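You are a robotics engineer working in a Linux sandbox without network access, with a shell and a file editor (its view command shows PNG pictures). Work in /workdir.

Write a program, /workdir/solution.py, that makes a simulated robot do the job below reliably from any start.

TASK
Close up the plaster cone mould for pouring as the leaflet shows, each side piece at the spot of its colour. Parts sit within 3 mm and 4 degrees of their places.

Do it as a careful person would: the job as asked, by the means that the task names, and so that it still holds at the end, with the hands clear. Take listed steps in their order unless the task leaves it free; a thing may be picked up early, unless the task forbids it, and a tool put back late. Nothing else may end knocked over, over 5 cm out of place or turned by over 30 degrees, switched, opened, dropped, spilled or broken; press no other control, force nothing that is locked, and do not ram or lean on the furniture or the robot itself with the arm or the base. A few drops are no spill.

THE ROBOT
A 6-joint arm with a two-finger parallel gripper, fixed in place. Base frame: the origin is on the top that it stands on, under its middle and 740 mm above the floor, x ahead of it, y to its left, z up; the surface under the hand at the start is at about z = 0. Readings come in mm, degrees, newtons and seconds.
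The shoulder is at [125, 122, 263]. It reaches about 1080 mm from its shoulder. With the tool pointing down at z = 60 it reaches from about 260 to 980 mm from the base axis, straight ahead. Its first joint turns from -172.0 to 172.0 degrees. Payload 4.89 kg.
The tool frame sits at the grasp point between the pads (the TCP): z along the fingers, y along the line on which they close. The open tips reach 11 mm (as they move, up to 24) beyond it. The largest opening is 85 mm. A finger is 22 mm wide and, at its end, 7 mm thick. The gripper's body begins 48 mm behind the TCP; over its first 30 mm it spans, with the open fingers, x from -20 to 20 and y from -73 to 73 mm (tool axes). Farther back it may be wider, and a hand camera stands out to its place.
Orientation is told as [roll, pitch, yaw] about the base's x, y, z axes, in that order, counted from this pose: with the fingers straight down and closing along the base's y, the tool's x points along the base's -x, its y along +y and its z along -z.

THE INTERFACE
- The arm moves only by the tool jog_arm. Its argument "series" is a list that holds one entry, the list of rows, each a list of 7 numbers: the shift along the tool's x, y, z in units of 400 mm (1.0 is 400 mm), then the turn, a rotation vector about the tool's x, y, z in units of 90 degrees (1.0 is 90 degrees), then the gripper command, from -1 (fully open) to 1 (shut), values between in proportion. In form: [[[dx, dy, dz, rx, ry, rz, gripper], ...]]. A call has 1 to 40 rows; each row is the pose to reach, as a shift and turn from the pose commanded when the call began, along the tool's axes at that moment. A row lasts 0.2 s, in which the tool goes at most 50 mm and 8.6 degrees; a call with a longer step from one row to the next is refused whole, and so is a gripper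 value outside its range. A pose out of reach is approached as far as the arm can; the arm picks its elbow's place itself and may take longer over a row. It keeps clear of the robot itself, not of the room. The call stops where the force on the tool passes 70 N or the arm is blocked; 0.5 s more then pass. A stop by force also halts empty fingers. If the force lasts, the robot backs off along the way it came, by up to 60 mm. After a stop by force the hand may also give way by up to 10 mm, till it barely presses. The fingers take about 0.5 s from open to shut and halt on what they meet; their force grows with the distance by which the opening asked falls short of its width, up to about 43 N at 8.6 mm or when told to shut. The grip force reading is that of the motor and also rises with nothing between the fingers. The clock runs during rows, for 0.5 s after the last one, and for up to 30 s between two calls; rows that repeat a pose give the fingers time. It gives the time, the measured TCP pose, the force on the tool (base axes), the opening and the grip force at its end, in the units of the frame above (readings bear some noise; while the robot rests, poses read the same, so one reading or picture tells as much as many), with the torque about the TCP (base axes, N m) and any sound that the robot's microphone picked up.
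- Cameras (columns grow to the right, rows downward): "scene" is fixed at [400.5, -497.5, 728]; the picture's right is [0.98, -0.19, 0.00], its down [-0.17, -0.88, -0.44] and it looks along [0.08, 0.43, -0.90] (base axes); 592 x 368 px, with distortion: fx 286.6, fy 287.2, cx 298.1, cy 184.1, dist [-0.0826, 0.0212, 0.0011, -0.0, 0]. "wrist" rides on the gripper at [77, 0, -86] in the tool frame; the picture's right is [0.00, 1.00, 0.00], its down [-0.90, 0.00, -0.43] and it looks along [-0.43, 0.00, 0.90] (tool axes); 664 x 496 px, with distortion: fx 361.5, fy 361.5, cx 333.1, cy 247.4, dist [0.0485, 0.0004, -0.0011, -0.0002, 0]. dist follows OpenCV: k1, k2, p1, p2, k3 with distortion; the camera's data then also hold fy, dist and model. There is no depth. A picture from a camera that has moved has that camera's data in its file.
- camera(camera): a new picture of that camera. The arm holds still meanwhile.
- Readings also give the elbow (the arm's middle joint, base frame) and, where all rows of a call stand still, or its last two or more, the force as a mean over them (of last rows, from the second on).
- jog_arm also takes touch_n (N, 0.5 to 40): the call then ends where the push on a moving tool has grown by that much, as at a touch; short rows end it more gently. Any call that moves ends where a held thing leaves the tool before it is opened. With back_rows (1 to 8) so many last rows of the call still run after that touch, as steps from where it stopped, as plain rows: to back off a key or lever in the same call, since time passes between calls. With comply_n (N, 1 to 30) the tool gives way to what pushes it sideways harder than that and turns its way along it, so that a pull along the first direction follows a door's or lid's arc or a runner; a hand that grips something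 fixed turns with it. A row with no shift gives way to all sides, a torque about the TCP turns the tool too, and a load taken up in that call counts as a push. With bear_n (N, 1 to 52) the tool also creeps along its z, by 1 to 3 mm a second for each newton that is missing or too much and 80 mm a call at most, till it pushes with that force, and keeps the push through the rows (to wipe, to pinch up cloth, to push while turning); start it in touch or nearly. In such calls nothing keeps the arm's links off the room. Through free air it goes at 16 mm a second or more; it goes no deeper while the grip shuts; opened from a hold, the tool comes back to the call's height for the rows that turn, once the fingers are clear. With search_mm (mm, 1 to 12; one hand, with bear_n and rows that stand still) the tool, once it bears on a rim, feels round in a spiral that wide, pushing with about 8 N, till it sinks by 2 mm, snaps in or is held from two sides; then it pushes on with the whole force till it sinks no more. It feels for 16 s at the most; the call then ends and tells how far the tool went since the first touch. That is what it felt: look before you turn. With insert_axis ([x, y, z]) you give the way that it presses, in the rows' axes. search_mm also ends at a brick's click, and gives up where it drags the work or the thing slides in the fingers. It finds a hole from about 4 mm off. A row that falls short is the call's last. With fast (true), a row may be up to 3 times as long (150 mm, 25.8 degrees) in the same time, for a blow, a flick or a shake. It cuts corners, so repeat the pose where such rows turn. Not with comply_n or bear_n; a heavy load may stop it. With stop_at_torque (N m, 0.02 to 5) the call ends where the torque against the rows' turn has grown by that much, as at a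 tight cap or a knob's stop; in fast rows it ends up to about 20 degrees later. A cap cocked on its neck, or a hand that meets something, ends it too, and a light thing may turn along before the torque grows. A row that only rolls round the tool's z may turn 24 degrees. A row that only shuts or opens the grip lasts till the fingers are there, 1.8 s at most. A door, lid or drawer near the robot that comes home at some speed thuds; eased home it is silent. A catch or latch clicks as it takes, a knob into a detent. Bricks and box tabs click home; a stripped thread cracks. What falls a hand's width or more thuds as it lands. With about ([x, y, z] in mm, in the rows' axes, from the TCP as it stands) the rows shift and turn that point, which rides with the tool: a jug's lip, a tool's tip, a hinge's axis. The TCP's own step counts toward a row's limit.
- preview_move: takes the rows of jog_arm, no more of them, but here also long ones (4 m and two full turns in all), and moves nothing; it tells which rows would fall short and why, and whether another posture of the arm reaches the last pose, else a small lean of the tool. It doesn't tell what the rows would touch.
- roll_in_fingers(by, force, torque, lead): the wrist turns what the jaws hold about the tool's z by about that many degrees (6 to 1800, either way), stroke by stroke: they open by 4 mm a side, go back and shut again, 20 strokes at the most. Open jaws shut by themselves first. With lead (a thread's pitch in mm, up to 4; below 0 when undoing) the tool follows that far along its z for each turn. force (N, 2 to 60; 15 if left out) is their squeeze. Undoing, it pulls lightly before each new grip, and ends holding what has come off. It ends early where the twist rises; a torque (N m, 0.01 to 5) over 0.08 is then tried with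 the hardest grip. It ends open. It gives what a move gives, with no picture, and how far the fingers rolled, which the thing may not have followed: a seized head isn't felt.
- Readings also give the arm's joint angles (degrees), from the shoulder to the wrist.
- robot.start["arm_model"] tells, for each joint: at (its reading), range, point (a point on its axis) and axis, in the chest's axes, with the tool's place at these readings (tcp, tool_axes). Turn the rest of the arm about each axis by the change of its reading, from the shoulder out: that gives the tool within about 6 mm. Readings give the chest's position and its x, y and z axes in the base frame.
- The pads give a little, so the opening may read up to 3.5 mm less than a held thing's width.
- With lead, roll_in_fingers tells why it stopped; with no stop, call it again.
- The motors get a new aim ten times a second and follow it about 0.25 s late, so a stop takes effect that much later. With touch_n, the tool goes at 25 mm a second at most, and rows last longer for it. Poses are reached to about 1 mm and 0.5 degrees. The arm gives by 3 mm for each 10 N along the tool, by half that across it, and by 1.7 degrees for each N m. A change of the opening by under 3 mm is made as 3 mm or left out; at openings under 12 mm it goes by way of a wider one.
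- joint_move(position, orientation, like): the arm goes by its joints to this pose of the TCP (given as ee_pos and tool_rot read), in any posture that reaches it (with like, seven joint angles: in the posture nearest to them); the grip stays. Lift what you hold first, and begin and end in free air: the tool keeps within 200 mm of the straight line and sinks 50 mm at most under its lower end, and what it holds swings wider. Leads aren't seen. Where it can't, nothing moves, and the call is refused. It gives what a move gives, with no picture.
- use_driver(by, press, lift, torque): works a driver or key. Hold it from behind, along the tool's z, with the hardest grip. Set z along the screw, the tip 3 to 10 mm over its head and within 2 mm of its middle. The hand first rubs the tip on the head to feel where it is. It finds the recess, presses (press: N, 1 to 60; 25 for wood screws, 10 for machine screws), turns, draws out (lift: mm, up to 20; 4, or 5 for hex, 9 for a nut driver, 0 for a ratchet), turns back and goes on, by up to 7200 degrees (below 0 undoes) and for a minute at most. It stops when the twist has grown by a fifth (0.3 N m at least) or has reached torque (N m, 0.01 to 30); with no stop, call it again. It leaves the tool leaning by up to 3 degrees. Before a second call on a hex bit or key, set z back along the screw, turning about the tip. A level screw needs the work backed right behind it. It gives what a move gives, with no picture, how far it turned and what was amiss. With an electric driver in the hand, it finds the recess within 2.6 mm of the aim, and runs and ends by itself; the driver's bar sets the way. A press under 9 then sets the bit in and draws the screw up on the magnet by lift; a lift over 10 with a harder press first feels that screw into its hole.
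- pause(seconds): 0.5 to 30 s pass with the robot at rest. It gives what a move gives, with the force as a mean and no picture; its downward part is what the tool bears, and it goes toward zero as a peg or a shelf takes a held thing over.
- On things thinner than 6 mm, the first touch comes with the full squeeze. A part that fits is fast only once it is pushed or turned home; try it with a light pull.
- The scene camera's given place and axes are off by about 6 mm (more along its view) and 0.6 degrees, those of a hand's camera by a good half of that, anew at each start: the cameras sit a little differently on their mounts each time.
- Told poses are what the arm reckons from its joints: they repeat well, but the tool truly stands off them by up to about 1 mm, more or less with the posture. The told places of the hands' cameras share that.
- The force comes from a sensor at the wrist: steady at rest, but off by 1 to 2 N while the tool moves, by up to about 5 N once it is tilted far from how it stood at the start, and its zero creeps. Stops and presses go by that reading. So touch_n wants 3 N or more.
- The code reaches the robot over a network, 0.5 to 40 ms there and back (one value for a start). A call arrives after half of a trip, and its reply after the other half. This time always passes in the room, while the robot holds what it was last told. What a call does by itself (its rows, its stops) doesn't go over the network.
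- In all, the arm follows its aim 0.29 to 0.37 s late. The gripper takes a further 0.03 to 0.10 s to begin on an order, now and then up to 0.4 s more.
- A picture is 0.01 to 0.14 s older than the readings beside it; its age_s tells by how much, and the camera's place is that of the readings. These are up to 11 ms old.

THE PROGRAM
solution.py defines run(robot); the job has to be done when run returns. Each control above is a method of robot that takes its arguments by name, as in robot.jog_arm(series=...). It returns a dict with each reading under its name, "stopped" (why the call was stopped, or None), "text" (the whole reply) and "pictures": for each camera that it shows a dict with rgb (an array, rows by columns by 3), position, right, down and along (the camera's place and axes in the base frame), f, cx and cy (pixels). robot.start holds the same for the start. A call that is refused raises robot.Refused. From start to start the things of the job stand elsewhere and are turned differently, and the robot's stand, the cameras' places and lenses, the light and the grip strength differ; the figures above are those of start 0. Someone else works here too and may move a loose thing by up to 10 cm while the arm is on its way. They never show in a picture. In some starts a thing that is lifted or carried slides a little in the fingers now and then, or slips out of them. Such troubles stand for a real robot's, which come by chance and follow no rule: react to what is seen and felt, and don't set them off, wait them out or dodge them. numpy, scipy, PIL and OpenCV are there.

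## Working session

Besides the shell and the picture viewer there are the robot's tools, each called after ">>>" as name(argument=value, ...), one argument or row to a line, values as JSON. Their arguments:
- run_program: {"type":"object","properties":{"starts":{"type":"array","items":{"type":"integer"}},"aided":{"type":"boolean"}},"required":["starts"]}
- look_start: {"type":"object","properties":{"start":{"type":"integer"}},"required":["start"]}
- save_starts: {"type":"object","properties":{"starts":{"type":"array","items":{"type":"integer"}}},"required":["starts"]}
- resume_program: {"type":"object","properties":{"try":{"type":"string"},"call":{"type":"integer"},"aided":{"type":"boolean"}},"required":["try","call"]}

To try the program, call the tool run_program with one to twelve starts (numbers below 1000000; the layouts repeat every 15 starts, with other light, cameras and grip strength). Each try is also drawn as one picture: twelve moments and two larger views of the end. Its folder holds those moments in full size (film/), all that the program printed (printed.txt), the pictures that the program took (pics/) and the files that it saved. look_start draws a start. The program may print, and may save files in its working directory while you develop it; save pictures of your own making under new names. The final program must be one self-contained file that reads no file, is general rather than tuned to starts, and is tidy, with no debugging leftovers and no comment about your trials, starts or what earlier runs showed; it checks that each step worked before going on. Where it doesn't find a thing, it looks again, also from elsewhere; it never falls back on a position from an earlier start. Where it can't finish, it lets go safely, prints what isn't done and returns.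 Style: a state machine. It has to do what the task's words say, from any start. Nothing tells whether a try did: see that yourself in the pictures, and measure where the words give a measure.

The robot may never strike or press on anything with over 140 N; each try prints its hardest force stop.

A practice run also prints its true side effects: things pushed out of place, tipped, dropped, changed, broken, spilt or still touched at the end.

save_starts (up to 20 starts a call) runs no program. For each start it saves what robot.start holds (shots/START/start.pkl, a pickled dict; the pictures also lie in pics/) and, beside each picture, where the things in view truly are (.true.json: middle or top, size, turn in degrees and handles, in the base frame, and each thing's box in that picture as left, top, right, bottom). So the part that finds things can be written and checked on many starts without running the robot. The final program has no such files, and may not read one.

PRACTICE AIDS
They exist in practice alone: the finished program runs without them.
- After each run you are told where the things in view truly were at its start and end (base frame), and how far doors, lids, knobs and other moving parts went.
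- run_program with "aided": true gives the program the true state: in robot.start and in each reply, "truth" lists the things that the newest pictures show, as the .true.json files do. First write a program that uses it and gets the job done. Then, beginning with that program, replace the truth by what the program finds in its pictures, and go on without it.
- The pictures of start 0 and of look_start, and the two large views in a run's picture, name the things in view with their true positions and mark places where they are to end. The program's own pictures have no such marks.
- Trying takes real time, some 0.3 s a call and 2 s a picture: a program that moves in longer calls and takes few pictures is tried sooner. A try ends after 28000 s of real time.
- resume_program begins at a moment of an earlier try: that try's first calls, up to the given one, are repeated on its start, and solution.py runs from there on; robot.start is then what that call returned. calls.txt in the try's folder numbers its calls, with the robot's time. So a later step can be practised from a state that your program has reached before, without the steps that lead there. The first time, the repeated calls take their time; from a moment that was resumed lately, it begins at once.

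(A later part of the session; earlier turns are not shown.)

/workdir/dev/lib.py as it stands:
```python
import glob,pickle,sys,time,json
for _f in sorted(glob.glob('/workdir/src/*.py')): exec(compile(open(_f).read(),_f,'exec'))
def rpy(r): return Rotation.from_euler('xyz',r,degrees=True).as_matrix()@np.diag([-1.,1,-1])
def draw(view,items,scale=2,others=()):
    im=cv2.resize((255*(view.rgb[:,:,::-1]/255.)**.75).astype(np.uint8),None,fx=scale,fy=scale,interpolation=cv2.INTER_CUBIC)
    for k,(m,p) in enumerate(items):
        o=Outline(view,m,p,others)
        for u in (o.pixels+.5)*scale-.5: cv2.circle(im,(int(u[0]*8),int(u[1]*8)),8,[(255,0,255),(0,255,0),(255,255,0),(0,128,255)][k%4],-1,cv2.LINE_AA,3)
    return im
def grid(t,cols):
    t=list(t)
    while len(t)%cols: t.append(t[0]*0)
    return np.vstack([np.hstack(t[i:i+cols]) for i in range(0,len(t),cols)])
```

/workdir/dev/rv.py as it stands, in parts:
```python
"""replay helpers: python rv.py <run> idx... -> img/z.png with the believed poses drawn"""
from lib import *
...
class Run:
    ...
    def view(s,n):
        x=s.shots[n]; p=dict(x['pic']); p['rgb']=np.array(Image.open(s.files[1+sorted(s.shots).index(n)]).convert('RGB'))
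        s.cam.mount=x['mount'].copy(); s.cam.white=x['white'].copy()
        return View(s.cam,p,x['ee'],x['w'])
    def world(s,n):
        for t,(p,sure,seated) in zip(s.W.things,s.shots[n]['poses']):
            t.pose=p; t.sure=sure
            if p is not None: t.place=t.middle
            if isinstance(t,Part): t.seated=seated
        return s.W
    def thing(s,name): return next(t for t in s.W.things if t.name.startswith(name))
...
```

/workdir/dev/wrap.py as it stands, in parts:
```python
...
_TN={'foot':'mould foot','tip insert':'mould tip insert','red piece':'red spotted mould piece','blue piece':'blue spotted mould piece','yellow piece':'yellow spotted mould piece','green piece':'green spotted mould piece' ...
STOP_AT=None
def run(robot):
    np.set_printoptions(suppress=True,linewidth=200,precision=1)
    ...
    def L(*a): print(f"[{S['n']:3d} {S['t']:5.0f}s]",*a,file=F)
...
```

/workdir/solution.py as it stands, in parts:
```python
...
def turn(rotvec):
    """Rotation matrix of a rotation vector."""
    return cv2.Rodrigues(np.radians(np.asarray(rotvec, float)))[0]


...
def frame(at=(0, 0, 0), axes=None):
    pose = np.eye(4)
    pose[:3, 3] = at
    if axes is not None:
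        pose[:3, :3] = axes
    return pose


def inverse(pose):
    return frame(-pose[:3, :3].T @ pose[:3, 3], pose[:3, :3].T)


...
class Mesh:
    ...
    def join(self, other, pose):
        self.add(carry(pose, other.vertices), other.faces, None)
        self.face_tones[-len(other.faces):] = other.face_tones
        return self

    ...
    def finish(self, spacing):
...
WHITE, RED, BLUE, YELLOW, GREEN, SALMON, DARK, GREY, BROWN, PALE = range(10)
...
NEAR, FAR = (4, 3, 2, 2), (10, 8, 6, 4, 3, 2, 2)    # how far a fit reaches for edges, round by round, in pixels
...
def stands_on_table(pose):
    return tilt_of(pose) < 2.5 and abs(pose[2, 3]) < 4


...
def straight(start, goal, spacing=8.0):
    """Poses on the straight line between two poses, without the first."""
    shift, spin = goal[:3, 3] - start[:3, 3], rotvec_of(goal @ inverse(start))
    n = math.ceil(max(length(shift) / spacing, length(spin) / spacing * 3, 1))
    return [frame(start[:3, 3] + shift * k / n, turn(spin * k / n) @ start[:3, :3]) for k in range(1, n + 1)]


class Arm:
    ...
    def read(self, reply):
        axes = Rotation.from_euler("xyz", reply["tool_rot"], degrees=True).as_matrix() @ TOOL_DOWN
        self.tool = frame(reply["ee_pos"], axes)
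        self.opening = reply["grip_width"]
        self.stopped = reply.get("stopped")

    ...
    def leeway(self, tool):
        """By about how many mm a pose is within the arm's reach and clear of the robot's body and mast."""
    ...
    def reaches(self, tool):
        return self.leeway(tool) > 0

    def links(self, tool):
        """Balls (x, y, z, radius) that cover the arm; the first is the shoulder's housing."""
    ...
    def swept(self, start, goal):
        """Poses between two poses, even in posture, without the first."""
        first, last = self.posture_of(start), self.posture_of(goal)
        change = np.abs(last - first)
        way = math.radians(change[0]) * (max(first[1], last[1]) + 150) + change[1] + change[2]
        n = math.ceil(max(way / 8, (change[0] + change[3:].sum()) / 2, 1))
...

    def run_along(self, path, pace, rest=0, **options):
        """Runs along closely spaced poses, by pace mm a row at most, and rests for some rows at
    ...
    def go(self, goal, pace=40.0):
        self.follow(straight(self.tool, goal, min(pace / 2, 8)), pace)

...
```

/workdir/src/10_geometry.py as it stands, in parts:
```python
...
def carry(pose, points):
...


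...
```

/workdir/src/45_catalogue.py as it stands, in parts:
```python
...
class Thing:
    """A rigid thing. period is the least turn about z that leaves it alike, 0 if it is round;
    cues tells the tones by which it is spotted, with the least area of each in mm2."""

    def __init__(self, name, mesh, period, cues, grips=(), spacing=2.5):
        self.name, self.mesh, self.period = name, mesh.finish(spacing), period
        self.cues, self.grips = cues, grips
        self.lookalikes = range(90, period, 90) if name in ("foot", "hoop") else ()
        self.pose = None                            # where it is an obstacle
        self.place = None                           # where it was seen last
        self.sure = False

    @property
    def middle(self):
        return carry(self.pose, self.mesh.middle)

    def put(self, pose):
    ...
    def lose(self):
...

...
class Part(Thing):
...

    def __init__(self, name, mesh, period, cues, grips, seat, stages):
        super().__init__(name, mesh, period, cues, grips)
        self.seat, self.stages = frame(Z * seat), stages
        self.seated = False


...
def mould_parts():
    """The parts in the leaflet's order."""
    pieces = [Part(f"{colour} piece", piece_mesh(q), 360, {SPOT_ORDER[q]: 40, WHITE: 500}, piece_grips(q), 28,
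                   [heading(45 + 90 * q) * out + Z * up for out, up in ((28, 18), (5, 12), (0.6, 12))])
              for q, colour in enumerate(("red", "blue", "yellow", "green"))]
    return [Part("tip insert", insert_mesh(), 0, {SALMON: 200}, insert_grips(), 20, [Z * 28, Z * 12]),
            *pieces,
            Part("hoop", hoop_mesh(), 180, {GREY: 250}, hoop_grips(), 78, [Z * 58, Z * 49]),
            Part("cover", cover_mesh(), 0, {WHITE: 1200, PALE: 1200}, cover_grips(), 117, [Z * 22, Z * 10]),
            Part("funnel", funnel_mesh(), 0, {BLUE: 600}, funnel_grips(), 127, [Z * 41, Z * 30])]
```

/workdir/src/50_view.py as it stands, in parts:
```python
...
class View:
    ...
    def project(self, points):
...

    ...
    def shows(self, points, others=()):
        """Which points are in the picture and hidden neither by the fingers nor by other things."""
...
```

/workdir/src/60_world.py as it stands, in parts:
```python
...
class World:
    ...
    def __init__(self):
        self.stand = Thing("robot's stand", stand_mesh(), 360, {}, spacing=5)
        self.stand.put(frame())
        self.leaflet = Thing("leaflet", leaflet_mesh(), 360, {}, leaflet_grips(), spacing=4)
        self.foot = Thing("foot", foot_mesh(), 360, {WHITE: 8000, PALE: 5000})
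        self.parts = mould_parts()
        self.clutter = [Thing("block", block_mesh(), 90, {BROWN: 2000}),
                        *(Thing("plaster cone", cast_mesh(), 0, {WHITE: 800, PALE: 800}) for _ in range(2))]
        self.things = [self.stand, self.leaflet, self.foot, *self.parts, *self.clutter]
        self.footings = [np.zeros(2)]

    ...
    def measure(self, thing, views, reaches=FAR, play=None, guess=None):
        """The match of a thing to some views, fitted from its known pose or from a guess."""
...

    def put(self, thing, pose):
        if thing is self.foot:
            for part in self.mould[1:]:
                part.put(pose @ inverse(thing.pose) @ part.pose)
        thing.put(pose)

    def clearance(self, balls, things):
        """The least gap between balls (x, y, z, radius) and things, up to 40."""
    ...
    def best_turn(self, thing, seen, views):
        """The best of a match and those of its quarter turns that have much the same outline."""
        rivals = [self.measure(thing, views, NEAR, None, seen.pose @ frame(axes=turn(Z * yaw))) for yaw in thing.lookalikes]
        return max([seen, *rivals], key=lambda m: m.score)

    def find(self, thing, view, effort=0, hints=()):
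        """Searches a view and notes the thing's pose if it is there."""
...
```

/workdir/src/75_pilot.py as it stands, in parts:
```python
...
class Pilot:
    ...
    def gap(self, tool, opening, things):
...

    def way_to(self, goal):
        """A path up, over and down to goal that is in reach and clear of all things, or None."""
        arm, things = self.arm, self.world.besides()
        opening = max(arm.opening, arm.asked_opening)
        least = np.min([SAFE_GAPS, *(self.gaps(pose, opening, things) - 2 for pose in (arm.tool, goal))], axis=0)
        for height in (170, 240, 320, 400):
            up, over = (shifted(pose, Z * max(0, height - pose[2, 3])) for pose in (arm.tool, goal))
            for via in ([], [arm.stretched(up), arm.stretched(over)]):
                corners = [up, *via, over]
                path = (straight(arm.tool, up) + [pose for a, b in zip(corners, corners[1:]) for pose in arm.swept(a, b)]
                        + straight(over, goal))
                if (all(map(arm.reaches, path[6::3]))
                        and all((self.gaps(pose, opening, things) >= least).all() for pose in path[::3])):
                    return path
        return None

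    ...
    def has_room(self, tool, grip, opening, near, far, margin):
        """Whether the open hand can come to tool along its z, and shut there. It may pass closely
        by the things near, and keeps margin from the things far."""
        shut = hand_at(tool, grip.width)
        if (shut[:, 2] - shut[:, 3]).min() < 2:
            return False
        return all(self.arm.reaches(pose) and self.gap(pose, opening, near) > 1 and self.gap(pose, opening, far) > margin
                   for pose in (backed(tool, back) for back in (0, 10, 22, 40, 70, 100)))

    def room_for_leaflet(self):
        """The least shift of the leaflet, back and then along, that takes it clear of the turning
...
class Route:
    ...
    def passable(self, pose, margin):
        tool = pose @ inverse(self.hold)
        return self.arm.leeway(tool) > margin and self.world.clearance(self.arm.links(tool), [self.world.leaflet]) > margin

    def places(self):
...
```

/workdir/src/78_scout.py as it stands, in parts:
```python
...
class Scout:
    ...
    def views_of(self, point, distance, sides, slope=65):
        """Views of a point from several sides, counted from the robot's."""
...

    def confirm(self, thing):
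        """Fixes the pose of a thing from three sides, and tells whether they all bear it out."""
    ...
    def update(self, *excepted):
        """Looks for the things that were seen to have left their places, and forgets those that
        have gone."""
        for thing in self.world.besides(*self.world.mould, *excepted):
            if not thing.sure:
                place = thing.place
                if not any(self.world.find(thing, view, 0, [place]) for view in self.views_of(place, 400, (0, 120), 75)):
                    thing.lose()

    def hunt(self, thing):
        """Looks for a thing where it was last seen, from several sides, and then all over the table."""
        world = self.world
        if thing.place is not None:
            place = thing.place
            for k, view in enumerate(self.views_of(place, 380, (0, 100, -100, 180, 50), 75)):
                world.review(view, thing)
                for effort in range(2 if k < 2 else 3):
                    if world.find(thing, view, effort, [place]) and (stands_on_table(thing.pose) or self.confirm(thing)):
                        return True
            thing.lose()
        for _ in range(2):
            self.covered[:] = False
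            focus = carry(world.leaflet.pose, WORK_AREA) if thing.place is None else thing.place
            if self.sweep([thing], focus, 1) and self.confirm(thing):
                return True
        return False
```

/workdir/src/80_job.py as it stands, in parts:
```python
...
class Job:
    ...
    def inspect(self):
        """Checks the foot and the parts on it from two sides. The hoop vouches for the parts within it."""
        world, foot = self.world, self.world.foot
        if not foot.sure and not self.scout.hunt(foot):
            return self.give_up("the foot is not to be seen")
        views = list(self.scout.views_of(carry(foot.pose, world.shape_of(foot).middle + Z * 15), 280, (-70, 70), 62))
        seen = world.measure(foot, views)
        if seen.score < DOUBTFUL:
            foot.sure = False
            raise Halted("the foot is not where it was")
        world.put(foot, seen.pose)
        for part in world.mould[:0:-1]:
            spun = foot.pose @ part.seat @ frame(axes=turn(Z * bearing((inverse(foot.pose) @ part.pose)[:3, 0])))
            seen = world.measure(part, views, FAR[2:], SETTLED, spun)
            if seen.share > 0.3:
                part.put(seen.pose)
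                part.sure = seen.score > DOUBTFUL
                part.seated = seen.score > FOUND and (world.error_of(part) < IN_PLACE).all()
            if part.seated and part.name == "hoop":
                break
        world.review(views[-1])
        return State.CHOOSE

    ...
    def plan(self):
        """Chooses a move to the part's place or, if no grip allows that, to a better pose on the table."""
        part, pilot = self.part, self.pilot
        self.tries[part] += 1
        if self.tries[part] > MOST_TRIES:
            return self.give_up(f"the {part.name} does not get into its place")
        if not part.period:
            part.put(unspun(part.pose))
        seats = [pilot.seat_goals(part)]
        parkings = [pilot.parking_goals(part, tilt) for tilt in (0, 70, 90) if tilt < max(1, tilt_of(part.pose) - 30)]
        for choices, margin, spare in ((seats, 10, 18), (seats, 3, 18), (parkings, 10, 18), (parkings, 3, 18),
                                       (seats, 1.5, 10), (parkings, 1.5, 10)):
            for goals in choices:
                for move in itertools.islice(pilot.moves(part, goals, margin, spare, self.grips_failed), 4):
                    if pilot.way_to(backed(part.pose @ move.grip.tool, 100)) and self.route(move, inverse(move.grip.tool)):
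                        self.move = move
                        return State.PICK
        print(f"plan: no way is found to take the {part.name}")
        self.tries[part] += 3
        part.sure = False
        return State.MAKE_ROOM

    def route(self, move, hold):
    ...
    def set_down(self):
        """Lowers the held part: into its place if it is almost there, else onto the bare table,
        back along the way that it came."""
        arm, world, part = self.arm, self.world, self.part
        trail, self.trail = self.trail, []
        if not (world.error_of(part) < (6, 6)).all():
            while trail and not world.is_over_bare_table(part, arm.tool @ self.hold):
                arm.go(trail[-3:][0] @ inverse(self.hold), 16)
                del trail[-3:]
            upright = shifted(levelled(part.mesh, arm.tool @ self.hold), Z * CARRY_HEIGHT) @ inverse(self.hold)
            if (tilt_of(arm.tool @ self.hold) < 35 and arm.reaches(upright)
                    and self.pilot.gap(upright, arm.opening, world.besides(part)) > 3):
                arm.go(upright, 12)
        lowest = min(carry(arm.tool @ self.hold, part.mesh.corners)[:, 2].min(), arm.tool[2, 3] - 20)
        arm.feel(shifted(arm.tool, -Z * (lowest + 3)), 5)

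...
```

```bash
cd /workdir/dev; cat > t31.py <<'E'
from rv import *
tiles=[]
for run in sorted(glob.glob('/workdir/runs/02[237]_*')):
    r=Run(run); best=None
    for n in sorted(r.shots)[4:40]:
        W=r.world(n); L=W.leaflet
        if L.pose is None: continue
        x=r.shots[n]
        v=r.view(n)
        c=carry(L.pose,[(-210,54,265),(210,54,265),(210,-96.5,4),(-210,-96.5,4)])
        if not v.shows(c).all(): continue
        p=v.project(c).astype(np.float32); a=cv2.contourArea(p)
        if best is None or a>best[0]: best=(a,p,v.rgb)
    if best is None: print(run,'none'); continue
    H=cv2.getPerspectiveTransform(best[1],np.float32([(0,0),(420,0),(420,300),(0,300)]))
    im=cv2.warpPerspective(best[2],H,(420,300),flags=cv2.INTER_CUBIC)[:,:,::-1].copy()
    cv2.putText(im,run.split('/')[-1],(5,292),0,.5,(0,0,255),1); tiles.append(im)
cv2.imwrite('img/z.png',grid(tiles,4)); print(len(tiles))
E
python t31.py
```

```text
/workdir/runs/022_start128 none
/workdir/runs/022_start13 none
/workdir/runs/022_start131 none
/workdir/runs/023_start124 none
/workdir/runs/023_start125 none
/workdir/runs/023_start126 none
/workdir/runs/023_start128 none
/workdir/runs/027_start126 none
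/workdir/runs/027_start129 none
7
```

View /workdir/dev/img/z.png

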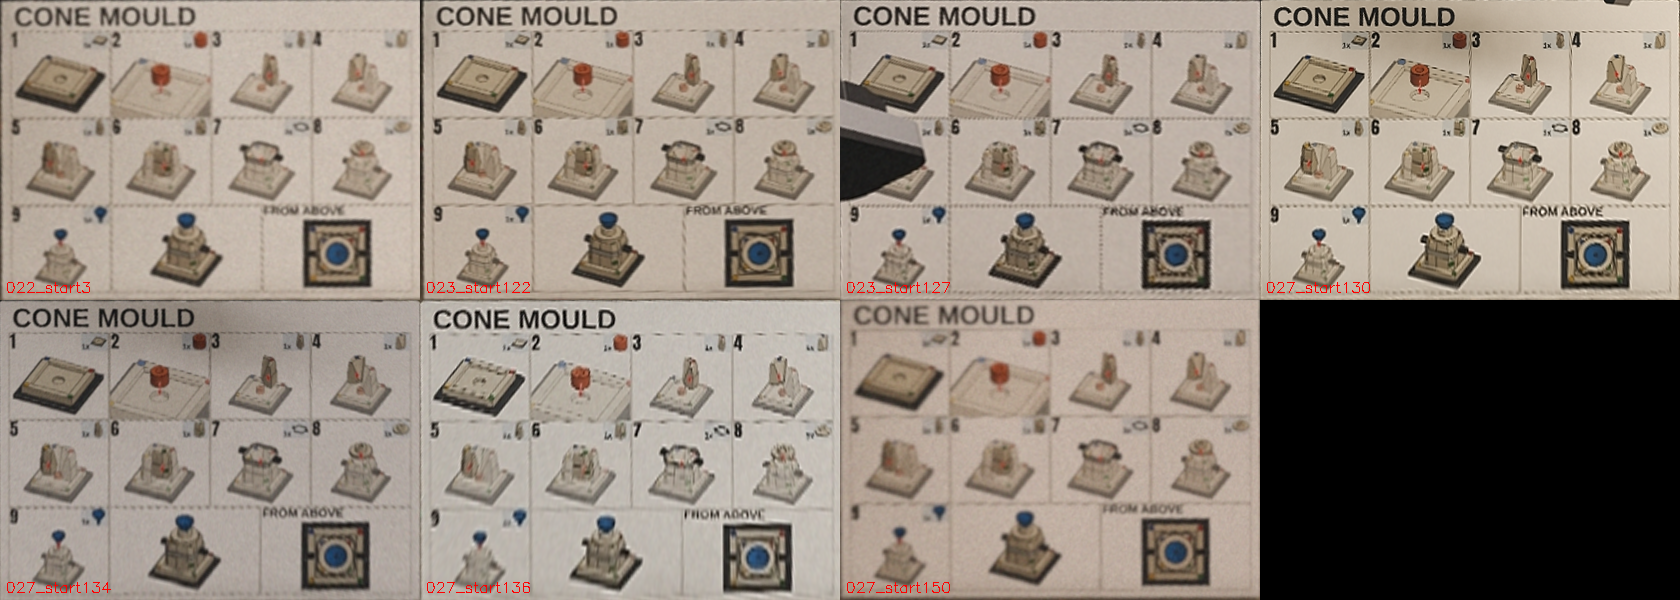

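```bash
cd /workdir; cp -r src /workdir/dev/src_027; python - <<'E'
import re
def sub(f,a,b,n=1):
    p='src/'+f; s=open(p).read(); assert s.count(a)>=1,(f,a); 
    if n==1: assert s.count(a)==1,(f,a,s.count(a))
    open(p,'w').write(s.replace(a,b))
# catalogue
sub('45_catalogue.py','''    """A rigid thing. period is the least turn about z that leaves it alike, 0 if it is round;
    cues tells the tones by which it is spotted, with the least area of each in mm2."""

    def __init__(self, name, mesh, period, cues, grips=(), spacing=2.5):
        self.name, self.mesh, self.period = name, mesh.finish(spacing), period
        self.cues, self.grips = cues, grips
        self.lookalikes = range(90, period, 90) if name in ("foot", "hoop") else ()
''','''    """A rigid thing. period is the least turn about z that leaves it alike, 0 if it is round, and
    lookalikes are the lesser turns that leave its outline much alike; cues tells the tones by which
    it is spotted, with the least area of each in mm2."""

    def __init__(self, name, mesh, period, cues, grips=(), lookalikes=(), spacing=2.5):
        self.name, self.mesh, self.period = name, mesh.finish(spacing), period
        self.cues, self.grips, self.lookalikes = cues, grips, lookalikes
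''')
sub('45_catalogue.py','''    def __init__(self, name, mesh, period, cues, grips, seat, stages):
        super().__init__(name, mesh, period, cues, grips)
''','''    def __init__(self, name, mesh, period, cues, grips, seat, stages, lookalikes=()):
        super().__init__(name, mesh, period, cues, grips, lookalikes)
''')
sub('45_catalogue.py','78, [Z * 58, Z * 49]),','78, [Z * 58, Z * 49], lookalikes=[90]),')
# world
sub('60_world.py','''{WHITE: 8000, PALE: 5000})
        self.parts = mould_parts()
''','''{WHITE: 8000, PALE: 5000}, lookalikes=[90, 180, 270])
        self.parts = mould_parts()
        self.hoop = self.parts[5]
''')
sub('60_world.py','''                part.put(pose @ inverse(thing.pose) @ part.pose)
''','''                part.put(pose @ (part.seat if thing.pose is None else inverse(thing.pose) @ part.pose))
''')
sub('60_world.py','''        rivals = [self.measure(thing, views, NEAR, None, seen.pose @ frame(axes=turn(Z * yaw))) for yaw in thing.lookalikes]
        return max([seen, *rivals], key=lambda m: m.score)
''','''        guesses = [seen.pose @ frame(axes=turn(Z * yaw)) for yaw in thing.lookalikes]
        return max([seen] + [self.measure(thing, views, NEAR, None, guess) for guess in guesses], key=lambda m: m.score)
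''')
# pilot
sub('75_pilot.py','''                path = (straight(arm.tool, up) + [pose for a, b in zip(corners, corners[1:]) for pose in arm.swept(a, b)]
                        + straight(over, goal))
''','''                across = [pose for a, b in zip(corners, corners[1:]) for pose in arm.swept(a, b)]
                path = straight(arm.tool, up) + across + straight(over, goal)
''')
sub('75_pilot.py','''        return all(self.arm.reaches(pose) and self.gap(pose, opening, near) > 1 and self.gap(pose, opening, far) > margin
                   for pose in (backed(tool, back) for back in (0, 10, 22, 40, 70, 100)))
''','''        return all(self.arm.reaches(pose)
                   and self.gap(pose, opening, near) > 1 and self.gap(pose, opening, far) > margin
                   for pose in (backed(tool, back) for back in (0, 10, 22, 40, 70, 100)))
''')
sub('75_pilot.py','''        return self.arm.leeway(tool) > margin and self.world.clearance(self.arm.links(tool), [self.world.leaflet]) > margin
''','''        return (self.arm.leeway(tool) > margin
                and self.world.clearance(self.arm.links(tool), [self.world.leaflet]) > margin)
''')
# scout
sub('78_scout.py','''                place = thing.place
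                if not any(self.world.find(thing, view, 0, [place]) for view in self.views_of(place, 400, (0, 120), 75)):
                    thing.lose()
''','''                views = self.views_of(thing.place, 400, (0, 120), 75)
                if not any(self.world.find(thing, view, 0, [thing.place]) for view in views):
                    thing.lose()
''')
sub('78_scout.py','''                    if world.find(thing, view, effort, [place]) and (stands_on_table(thing.pose) or self.confirm(thing)):
                        return True
''','''                    found = world.find(thing, view, effort, [place])
                    if found and (stands_on_table(thing.pose) or self.confirm(thing)):
                        return True
''')
# job
sub('80_job.py','''part.seated and part.name == "hoop":''','''part.seated and part is world.hoop:''')
sub('80_job.py','''                    if pilot.way_to(backed(part.pose @ move.grip.tool, 100)) and self.route(move, inverse(move.grip.tool)):
''','''                    tool = move.grip.tool
                    if pilot.way_to(backed(part.pose @ tool, 100)) and self.route(move, inverse(tool)):
''')
sub('80_job.py','''                arm.go(upright, 12)
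''','''                arm.run_along([upright], 12)
''')
E
cat > build.sh <<'E'
#!/bin/sh
cd /workdir
python - "$@" <<'P'
import glob,sys,ast
text='\n\n\n'.join(open(f).read().strip('\n') for f in sorted(glob.glob('src/*.py')))+'\n'
if sys.argv[1:2]==['dev']:
    text+=open('dev/wrap.py').read()
    if sys.argv[2:]: text=text.replace('\nSTOP_AT=None',f"\nSTOP_AT='{sys.argv[2]}'")
ast.parse(text); open('solution.py','w').write(text); print(text.count('\n'),'lines')
P
E
./build.sh; awk 'length>120 {print FNR": "length}' solution.py
cat > dev/unused.py <<'E'
import ast,re,collections
s=open('/workdir/solution.py').read(); t=ast.parse(s)
cnt=collections.Counter()
for n in ast.walk(t):
    if isinstance(n,ast.Name) and isinstance(n.ctx,ast.Load): cnt[n.id]+=1
    if isinstance(n,ast.Attribute) and isinstance(n.ctx,ast.Load): cnt[n.attr]+=1
for n in ast.walk(t):
    if isinstance(n,(ast.FunctionDef,ast.ClassDef)) and not cnt[n.name] and not n.name.startswith('__'): print('def',n.name)
    if isinstance(n,ast.Attribute) and isinstance(n.ctx,ast.Store) and not cnt[n.attr]: print('attr',n.attr,n.lineno)
    if isinstance(n,(ast.Import,ast.ImportFrom)):
        for a in n.names:
            if not cnt[a.asname or a.name]: print('import',a.name)
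    if isinstance(n,ast.FunctionDef):
        loads={x.id for x in ast.walk(n) if isinstance(x,ast.Name) and isinstance(x.ctx,ast.Load)}
        for x in ast.walk(n):
            if isinstance(x,ast.Name) and isinstance(x.ctx,ast.Store) and x.id not in loads and x.id!='_': print('local',n.name,x.id,x.lineno)
        for a in n.args.args:
            if a.arg not in loads and a.arg!='self': print('arg',n.name,a.arg)
for n in t.body:
    if isinstance(n,ast.Assign):
        for x in ast.walk(n.targets[0]):
            if isinstance(x,ast.Name) and not cnt[x.id]: print('global',x.id)
E
python dev/unused.py; head -30 dev/lib.py
```

```text
1901 lines
def survey
def make_room
def inspect
def choose
def locate
def plan
def recover
def tidy
import glob,pickle,sys,time,json
for _f in sorted(glob.glob('/workdir/src/*.py')): exec(compile(open(_f).read(),_f,'exec'))
def rpy(r): return Rotation.from_euler('xyz',r,degrees=True).as_matrix()@np.diag([-1.,1,-1])
def draw(view,items,scale=2,others=()):
    im=cv2.resize((255*(view.rgb[:,:,::-1]/255.)**.75).astype(np.uint8),None,fx=scale,fy=scale,interpolation=cv2.INTER_CUBIC)
    for k,(m,p) in enumerate(items):
        o=Outline(view,m,p,others)
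        for u in (o.pixels+.5)*scale-.5: cv2.circle(im,(int(u[0]*8),int(u[1]*8)),8,[(255,0,255),(0,255,0),(255,255,0),(0,128,255)][k%4],-1,cv2.LINE_AA,3)
    return im
def grid(t,cols):
    t=list(t)
    while len(t)%cols: t.append(t[0]*0)
    return np.vstack([np.hstack(t[i:i+cols]) for i in range(0,len(t),cols)])
```

```bash
cd /workdir; ./build.sh dev
```

```text
1977 lines
```

>>> run_program(
  starts=[201,202,203,204,205,206,207,208,209,210,211,212],
  aided=true,
)

```text
start 201: the program ran to its end; ended at 599 s after 458 calls; force stops 0; side effects: none; picture: runs/028_start201/film.png
truly, at the start (base frame, mm): mould foot middle [555.0, -29.0, 18.0], turned 57.0 degrees; mould tip insert middle [641.0, 171.0, 12.0], turned -93.0 degrees; red spotted mould piece middle [343.0, -91.0, 48.0], turned 130.0 degrees; blue spotted mould piece middle [734.0, 96.0, 48.0], turned 2.0 degrees; yellow spotted mould piece middle [616.0, 247.0, 48.0], turned 77.0 degrees; green spotted mould piece middle [465.0, -192.0, 48.0], turned 22.0 degrees; mould hoop middle [297.0, -267.0, 9.0], turned 29.0 degrees; mould cover middle [803.0, 412.0, 18.0], turned 97.0 degrees; pouring funnel middle [906.0, 196.0, 31.0], turned 19.0 degrees; leaflet middle [412.0, 328.0, 133.0], turned 46.0 degrees; drilled block middle [817.0, 202.0, 16.0], turned 45.0 degrees
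truly, at the end (base frame, mm): mould foot middle [555.0, -29.0, 18.0], turned 57.0 degrees; red spotted mould piece middle [551.0, 1.0, 76.0], turned 57.0 degrees; blue spotted mould piece middle [523.0, -39.0, 76.0], turned 57.0 degrees; yellow spotted mould piece middle [562.0, -64.0, 76.0], turned 55.0 degrees; green spotted mould piece middle [589.0, -24.0, 76.0], turned 57.0 degrees; mould hoop middle [554.0, -28.0, 87.0], turned 57.0 degrees; mould cover middle [554.0, -29.0, 135.0], turned 67.0 degrees; pouring funnel middle [554.0, -28.0, 158.0], turned 0.0 degrees
carry: stopped in row 6: the held thing left the tool; the commanded pose is now the measured one
The mould is closed.

start 202: the program ran to its end; ended at 474 s after 370 calls; force stops 0; side effects: none; picture: runs/028_start202/film.png
truly, at the start (base frame, mm): mould foot middle [486.0, -350.0, 18.0], turned -84.0 degrees; mould tip insert middle [436.0, -213.0, 12.0], turned -155.0 degrees; red spotted mould piece middle [337.0, -186.0, 48.0], turned 118.0 degrees; blue spotted mould piece middle [690.0, -232.0, 48.0], turned -136.0 degrees; yellow spotted mould piece middle [549.0, -179.0, 48.0], turned 29.0 degrees; green spotted mould piece middle [314.0, -443.0, 48.0], turned 59.0 degrees; mould hoop middle [185.0, -270.0, 9.0], turned 70.0 degrees; mould cover middle [802.0, -273.0, 18.0], turned -112.0 degrees; pouring funnel middle [665.0, -368.0, 31.0], turned 64.0 degrees
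truly, at the end (base frame, mm): mould foot middle [486.0, -350.0, 18.0], turned -84.0 degrees; red spotted mould piece middle [507.0, -371.0, 76.0], turned -84.0 degrees; yellow spotted mould piece middle [458.0, -327.0, 76.0], turned -84.0 degrees; green spotted mould piece middle [463.0, -375.0, 76.0], turned -84.0 degrees; mould hoop middle [487.0, -350.0, 87.0], turned 96.0 degrees; mould cover middle [486.0, -351.0, 135.0], turned -141.0 degrees; pouring funnel middle [487.0, -351.0, 158.0], turned 54.0 degrees; leaflet middle [496.0, 2.0, 133.0], turned -1.0 degrees
pick: the blue piece is not where it was
The mould is closed.

start 203: the program ran to its end; ended at 607 s after 477 calls; force stops 0; side effects: none; picture: runs/028_start203/film.png
truly, at the start (base frame, mm): mould foot middle [428.0, -369.0, 18.0], turned -4.0 degrees; mould tip insert middle [282.0, -430.0, 12.0], turned 127.0 degrees; red spotted mould piece middle [202.0, -233.0, 48.0], turned -156.0 degrees; blue spotted mould piece middle [591.0, -384.0, 48.0], turned -70.0 degrees; yellow spotted mould piece middle [536.0, -200.0, 48.0], turned 36.0 degrees; green spotted mould piece middle [207.0, -471.0, 48.0], turned 58.0 degrees; mould hoop middle [67.0, -419.0, 9.0], turned 93.0 degrees; mould cover middle [743.0, -301.0, 18.0], turned 66.0 degrees; pouring funnel middle [752.0, -512.0, 31.0], turned 58.0 degrees; leaflet middle [467.0, -34.0, 133.0], turned -6.0 degrees; plaster cone cast middle [820.0, -10.0, 49.0], turned 0.0 degrees; drilled block middle [720.0, -435.0, 16.0], turned 0.0 degrees
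truly, at the end (base frame, mm): mould foot middle [428.0, -369.0, 18.0], turned -4.0 degrees; red spotted mould piece middle [453.0, -352.0, 76.0], turned -5.0 degrees; blue spotted mould piece middle [404.0, -347.0, 76.0], turned -4.0 degrees; yellow spotted mould piece middle [400.0, -393.0, 76.0], turned -4.0 degrees; green spotted mould piece middle [449.0, -397.0, 76.0], turned -5.0 degrees; mould hoop middle [428.0, -369.0, 87.0], turned 176.0 degrees; mould cover middle [429.0, -369.0, 135.0], turned 44.0 degrees; pouring funnel middle [429.0, -369.0, 158.0], turned 44.0 degrees; leaflet middle [467.0, -32.0, 133.0], turned -5.0 degrees
carry: the red piece is not gripped well
pick: the red piece has left the hand
pick: the red piece has left the hand
carry: the green piece is not gripped well
The mould is closed.

start 204: the program ran to its end; ended at 519 s after 404 calls; force stops 0; side effects: none; picture: runs/028_start204/film.png
truly, at the start (base frame, mm): mould foot middle [524.0, -239.0, 18.0], turned -100.0 degrees; mould tip insert middle [461.0, -456.0, 12.0], turned -119.0 degrees; red spotted mould piece middle [307.0, -326.0, 48.0], turned -108.0 degrees; blue spotted mould piece middle [573.0, -389.0, 48.0], turned -77.0 degrees; yellow spotted mould piece middle [676.0, -322.0, 48.0], turned 160.0 degrees; green spotted mould piece middle [386.0, -436.0, 48.0], turned 160.0 degrees; mould hoop middle [141.0, -330.0, 9.0], turned 64.0 degrees; mould cover middle [900.0, -158.0, 18.0], turned -83.0 degrees; pouring funnel middle [606.0, -483.0, 31.0], turned 124.0 degrees; leaflet middle [450.0, 4.0, 133.0], turned 0.0 degrees; plaster cone cast middle [870.0, 40.0, 49.0], turned 0.0 degrees
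truly, at the end (base frame, mm): mould foot middle [524.0, -239.0, 18.0], turned -100.0 degrees; red spotted mould piece middle [539.0, -265.0, 76.0], turned -100.0 degrees; blue spotted mould piece middle [549.0, -217.0, 76.0], turned -100.0 degrees; yellow spotted mould piece middle [503.0, -209.0, 76.0], turned -100.0 degrees; green spotted mould piece middle [494.0, -257.0, 76.0], turned -100.0 degrees; mould hoop middle [524.0, -239.0, 87.0], turned 81.0 degrees; mould cover middle [525.0, -239.0, 135.0], turned -106.0 degrees; pouring funnel middle [525.0, -239.0, 158.0], turned 131.0 degrees; leaflet middle [448.0, 5.0, 133.0], turned 0.0 degrees
The mould is closed.

start 205: the program ran to its end; ended at 536 s after 419 calls; force stops 0; side effects: none; picture: runs/028_start205/film.png
truly, at the start (base frame, mm): mould foot middle [510.0, -300.0, 18.0], turned 74.0 degrees; mould tip insert middle [551.0, -492.0, 12.0], turned -29.0 degrees; red spotted mould piece middle [343.0, -276.0, 48.0], turned 37.0 degrees; blue spotted mould piece middle [659.0, -460.0, 48.0], turned -124.0 degrees; yellow spotted mould piece middle [669.0, -221.0, 48.0], turned -121.0 degrees; green spotted mould piece middle [465.0, -451.0, 48.0], turned -11.0 degrees; mould hoop middle [101.0, -331.0, 9.0], turned -62.0 degrees; mould cover middle [889.0, -231.0, 18.0], turned 66.0 degrees; pouring funnel middle [856.0, -406.0, 31.0], turned 82.0 degrees; leaflet middle [463.0, -54.0, 133.0], turned 5.0 degrees
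truly, at the end (base frame, mm): mould foot middle [510.0, -300.0, 18.0], turned 74.0 degrees; red spotted mould piece middle [498.0, -273.0, 76.0], turned 74.0 degrees; blue spotted mould piece middle [484.0, -319.0, 76.0], turned 74.0 degrees; yellow spotted mould piece middle [528.0, -332.0, 76.0], turned 73.0 degrees; green spotted mould piece middle [542.0, -286.0, 76.0], turned 73.0 degrees; mould hoop middle [511.0, -301.0, 87.0], turned 74.0 degrees; mould cover middle [511.0, -301.0, 135.0], turned 46.0 degrees; pouring funnel middle [510.0, -300.0, 158.0], turned 65.0 degrees; leaflet middle [464.0, -51.0, 133.0], turned 5.0 degrees
The mould is closed.

start 206: the program ran to its end; ended at 550 s after 408 calls; force stops 0; side effects: none; picture: runs/028_start206/film.png
truly, at the start (base frame, mm): mould foot middle [437.0, -337.0, 18.0], turned -173.0 degrees; mould tip insert middle [740.0, -204.0, 12.0], turned 72.0 degrees; red spotted mould piece middle [397.0, -161.0, 48.0], turned 114.0 degrees; blue spotted mould piece middle [525.0, -171.0, 48.0], turned -144.0 degrees; yellow spotted mould piece middle [726.0, -79.0, 48.0], turned 145.0 degrees; green spotted mould piece middle [226.0, -226.0, 48.0], turned -84.0 degrees; mould hoop middle [150.0, -379.0, 9.0], turned -49.0 degrees; mould cover middle [858.0, -205.0, 18.0], turned 141.0 degrees; pouring funnel middle [633.0, -345.0, 31.0], turned -108.0 degrees; plaster cone cast middle [870.0, 40.0, 49.0], turned 0.0 degrees; plaster cone cast middle [970.0, 90.0, 49.0], turned 0.0 degrees; leaflet middle [450.0, 15.0, 133.0], turned -7.0 degrees
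truly, at the end (base frame, mm): mould foot middle [437.0, -337.0, 18.0], turned -173.0 degrees; red spotted mould piece middle [417.0, -360.0, 76.0], turned -172.0 degrees; blue spotted mould piece middle [465.0, -354.0, 76.0], turned -172.0 degrees; yellow spotted mould piece middle [459.0, -308.0, 76.0], turned -172.0 degrees; green spotted mould piece middle [410.0, -314.0, 76.0], turned -172.0 degrees; mould hoop middle [437.0, -338.0, 87.0], turned 8.0 degrees; mould cover middle [437.0, -338.0, 135.0], turned 106.0 degrees; pouring funnel middle [436.0, -337.0, 158.0], turned -130.0 degrees; leaflet middle [450.0, 18.0, 133.0], turned -8.0 degrees
The mould is closed.

start 207: the program ran to its end; ended at 529 s after 416 calls; force stops 0; side effects: none; picture: runs/028_start207/film.png
truly, at the start (base frame, mm): mould foot middle [484.0, -378.0, 18.0], turned 179.0 degrees; mould tip insert middle [447.0, -242.0, 12.0], turned 129.0 degrees; red spotted mould piece middle [323.0, -206.0, 48.0], turned 67.0 degrees; blue spotted mould piece middle [682.0, -333.0, 48.0], turned -13.0 degrees; yellow spotted mould piece middle [735.0, -106.0, 48.0], turned 156.0 degrees; green spotted mould piece middle [279.0, -381.0, 48.0], turned -56.0 degrees; mould hoop middle [106.0, -311.0, 9.0], turned 159.0 degrees; mould cover middle [914.0, -382.0, 18.0], turned 166.0 degrees; pouring funnel middle [707.0, -457.0, 31.0], turned -153.0 degrees; leaflet middle [459.0, -13.0, 133.0], turned 1.0 degrees; drilled block middle [770.0, -385.0, 16.0], turned 0.0 degrees
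truly, at the end (base frame, mm): mould foot middle [484.0, -378.0, 18.0], turned 179.0 degrees; red spotted mould piece middle [460.0, -398.0, 76.0], turned 179.0 degrees; blue spotted mould piece middle [509.0, -399.0, 76.0], turned 179.0 degrees; yellow spotted mould piece middle [510.0, -354.0, 76.0], turned 179.0 degrees; green spotted mould piece middle [461.0, -352.0, 76.0], turned 179.0 degrees; mould hoop middle [484.0, -379.0, 87.0], turned 179.0 degrees; mould cover middle [484.0, -379.0, 135.0], turned 136.0 degrees; pouring funnel middle [483.0, -378.0, 158.0], turned -169.0 degrees; leaflet middle [459.0, -11.0, 133.0], turned 1.0 degrees
The mould is closed.

start 208: the program ran to its end; ended at 549 s after 409 calls; force stops 0; side effects: none; picture: runs/028_start208/film.png
truly, at the start (base frame, mm): mould foot middle [271.0, 472.0, 18.0], turned 101.0 degrees; mould tip insert middle [427.0, 518.0, 12.0], turned 20.0 degrees; red spotted mould piece middle [232.0, 265.0, 48.0], turned 177.0 degrees; blue spotted mould piece middle [307.0, 664.0, 48.0], turned 36.0 degrees; yellow spotted mould piece middle [226.0, 637.0, 48.0], turned -83.0 degrees; green spotted mould piece middle [336.0, 244.0, 48.0], turned 33.0 degrees; mould hoop middle [357.0, 45.0, 9.0], turned 71.0 degrees; mould cover middle [185.0, 800.0, 18.0], turned -99.0 degrees; pouring funnel middle [442.0, 702.0, 17.0], turned -178.0 degrees
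truly, at the end (base frame, mm): mould foot middle [271.0, 472.0, 18.0], turned 101.0 degrees; red spotted mould piece middle [247.0, 490.0, 76.0], turned 101.0 degrees; blue spotted mould piece middle [256.0, 442.0, 76.0], turned 101.0 degrees; yellow spotted mould piece middle [301.0, 452.0, 76.0], turned 101.0 degrees; green spotted mould piece middle [291.0, 499.0, 76.0], turned 101.0 degrees; mould hoop middle [270.0, 471.0, 87.0], turned 101.0 degrees; mould cover middle [270.0, 472.0, 135.0], turned -118.0 degrees; pouring funnel middle [270.0, 473.0, 158.0], turned -159.0 degrees; leaflet middle [-4.0, 454.0, 133.0], turned 107.0 degrees
carry: the yellow piece is not gripped well
The mould is closed.

start 209: the program ran to its end; ended at 657 s after 511 calls; force stops 1, the hardest at 96 N; side effects: none; picture: runs/028_start209/film.png
truly, at the start (base frame, mm): mould foot middle [476.0, -355.0, 18.0], turned 94.0 degrees; mould tip insert middle [241.0, -408.0, 12.0], turned -4.0 degrees; red spotted mould piece middle [274.0, -262.0, 48.0], turned -129.0 degrees; blue spotted mould piece middle [627.0, -353.0, 48.0], turned -137.0 degrees; yellow spotted mould piece middle [650.0, -205.0, 48.0], turned -54.0 degrees; green spotted mould piece middle [313.0, -418.0, 48.0], turned 63.0 degrees; mould hoop middle [102.0, -355.0, 9.0], turned -145.0 degrees; mould cover middle [889.0, -336.0, 18.0], turned -42.0 degrees; pouring funnel middle [741.0, -263.0, 31.0], turned -134.0 degrees; leaflet middle [454.0, -32.0, 133.0], turned 7.0 degrees; drilled block middle [770.0, -435.0, 16.0], turned 0.0 degrees
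truly, at the end (base frame, mm): mould foot middle [476.0, -355.0, 18.0], turned 94.0 degrees; red spotted mould piece middle [456.0, -334.0, 76.0], turned 94.0 degrees; blue spotted mould piece middle [458.0, -382.0, 76.0], turned 94.0 degrees; yellow spotted mould piece middle [504.0, -379.0, 76.0], turned 94.0 degrees; green spotted mould piece middle [500.0, -331.0, 76.0], turned 94.0 degrees; mould hoop middle [476.0, -356.0, 87.0], turned -86.0 degrees; mould cover middle [476.0, -356.0, 135.0], turned -72.0 degrees; pouring funnel middle [476.0, -356.0, 158.0], turned -162.0 degrees; leaflet middle [455.0, -30.0, 133.0], turned 7.0 degrees
carry: stopped in row 4: the held thing left the tool; the commanded pose is now the measured one
recover: the arm fell short of its goal
pick: the yellow piece is not where it was
carry: the green piece has slid in the fingers
carry: the green piece has slid in the fingers
The mould is closed.

start 210: the program ran to its end; ended at 555 s after 440 calls; force stops 0; side effects: none; picture: runs/028_start210/film.png
truly, at the start (base frame, mm): mould foot middle [436.0, -413.0, 18.0], turned -173.0 degrees; mould tip insert middle [771.0, -205.0, 12.0], turned -60.0 degrees; red spotted mould piece middle [269.0, -304.0, 48.0], turned -79.0 degrees; blue spotted mould piece middle [596.0, -445.0, 48.0], turned -45.0 degrees; yellow spotted mould piece middle [690.0, -259.0, 48.0], turned -152.0 degrees; green spotted mould piece middle [290.0, -435.0, 48.0], turned -153.0 degrees; mould hoop middle [91.0, -403.0, 9.0], turned -49.0 degrees; mould cover middle [926.0, -334.0, 18.0], turned -109.0 degrees; pouring funnel middle [602.0, -262.0, 31.0], turned 98.0 degrees; plaster cone cast middle [870.0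, -10.0, 49.0], turned 0.0 degrees; plaster cone cast middle [970.0, 40.0, 49.0], turned 0.0 degrees; leaflet middle [437.0, -30.0, 133.0], turned 8.0 degrees
truly, at the end (base frame, mm): mould foot middle [436.0, -413.0, 18.0], turned -173.0 degrees; red spotted mould piece middle [415.0, -435.0, 76.0], turned -173.0 degrees; blue spotted mould piece middle [463.0, -430.0, 76.0], turned -173.0 degrees; yellow spotted mould piece middle [458.0, -384.0, 76.0], turned -173.0 degrees; green spotted mould piece middle [410.0, -390.0, 76.0], turned -173.0 degrees; mould hoop middle [436.0, -413.0, 87.0], turned 7.0 degrees; mould cover middle [435.0, -414.0, 135.0], turned -147.0 degrees; pouring funnel middle [436.0, -414.0, 158.0], turned 75.0 degrees; leaflet middle [437.0, -29.0, 133.0], turned 8.0 degrees
place: the blue piece is not gripped well
The mould is closed.

start 211: the program ran to its end; ended at 532 s after 439 calls; force stops 0; side effects: none; picture: runs/028_start211/film.png
truly, at the start (base frame, mm): mould foot middle [532.0, 31.0, 18.0], turned -60.0 degrees; mould tip insert middle [759.0, 231.0, 12.0], turned 133.0 degrees; red spotted mould piece middle [355.0, -22.0, 48.0], turned 95.0 degrees; blue spotted mould piece middle [715.0, 102.0, 48.0], turned 80.0 degrees; yellow spotted mould piece middle [572.0, 258.0, 48.0], turned 122.0 degrees; green spotted mould piece middle [523.0, -179.0, 48.0], turned 72.0 degrees; mould hoop middle [302.0, -191.0, 9.0], turned 4.0 degrees; mould cover middle [714.0, 331.0, 18.0], turned 6.0 degrees; pouring funnel middle [843.0, 195.0, 31.0], turned 180.0 degrees; leaflet middle [385.0, 317.0, 133.0], turned 38.0 degrees; drilled block middle [805.0, 155.0, 16.0], turned 64.0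 degrees
truly, at the end (base frame, mm): mould foot middle [532.0, 31.0, 18.0], turned -60.0 degrees; red spotted mould piece middle [560.0, 21.0, 76.0], turned -61.0 degrees; blue spotted mould piece middle [538.0, 64.0, 76.0], turned -60.0 degrees; yellow spotted mould piece middle [497.0, 41.0, 76.0], turned -61.0 degrees; green spotted mould piece middle [521.0, -1.0, 76.0], turned -60.0 degrees; mould hoop middle [532.0, 31.0, 87.0], turned 118.0 degrees; mould cover middle [533.0, 31.0, 135.0], turned -21.0 degrees; pouring funnel middle [533.0, 32.0, 158.0], turned 164.0 degrees; leaflet middle [385.0, 317.0, 133.0], turned 38.0 degrees
carry: the green piece is not gripped well
carry: the green piece has left the hand
The mould is closed.

start 212: the program ran to its end; ended at 547 s after 433 calls; force stops 0; side effects: none; picture: runs/028_start212/film.png
truly, at the start (base frame, mm): mould foot middle [564.0, -454.0, 18.0], turned -88.0 degrees; mould tip insert middle [525.0, -270.0, 12.0], turned -100.0 degrees; red spotted mould piece middle [452.0, -306.0, 48.0], turned 114.0 degrees; blue spotted mould piece middle [645.0, -255.0, 48.0], turned -114.0 degrees; yellow spotted mould piece middle [784.0, -253.0, 48.0], turned 91.0 degrees; green spotted mould piece middle [324.0, -389.0, 48.0], turned 132.0 degrees; mould hoop middle [168.0, -430.0, 9.0], turned 127.0 degrees; mould cover middle [932.0, -220.0, 18.0], turned 73.0 degrees; pouring funnel middle [890.0, -434.0, 31.0], turned 138.0 degrees
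truly, at the end (base frame, mm): mould foot middle [564.0, -454.0, 18.0], turned -88.0 degrees; red spotted mould piece middle [584.0, -477.0, 76.0], turned -88.0 degrees; yellow spotted mould piece middle [537.0, -430.0, 76.0], turned -88.0 degrees; green spotted mould piece middle [539.0, -478.0, 76.0], turned -88.0 degrees; mould hoop middle [564.0, -455.0, 87.0], turned 92.0 degrees; mould cover middle [564.0, -455.0, 135.0], turned 44.0 degrees; pouring funnel middle [565.0, -455.0, 158.0], turned 122.0 degrees; drilled block middle [770.0, -435.0, 16.0], turned 0.0 degrees
pick: the yellow piece is not where it was
carry: the yellow piece has slid in the fingers
carry: stopped in row 4: the held thing left the tool; the commanded pose is now the measured one
The mould is closed.
```

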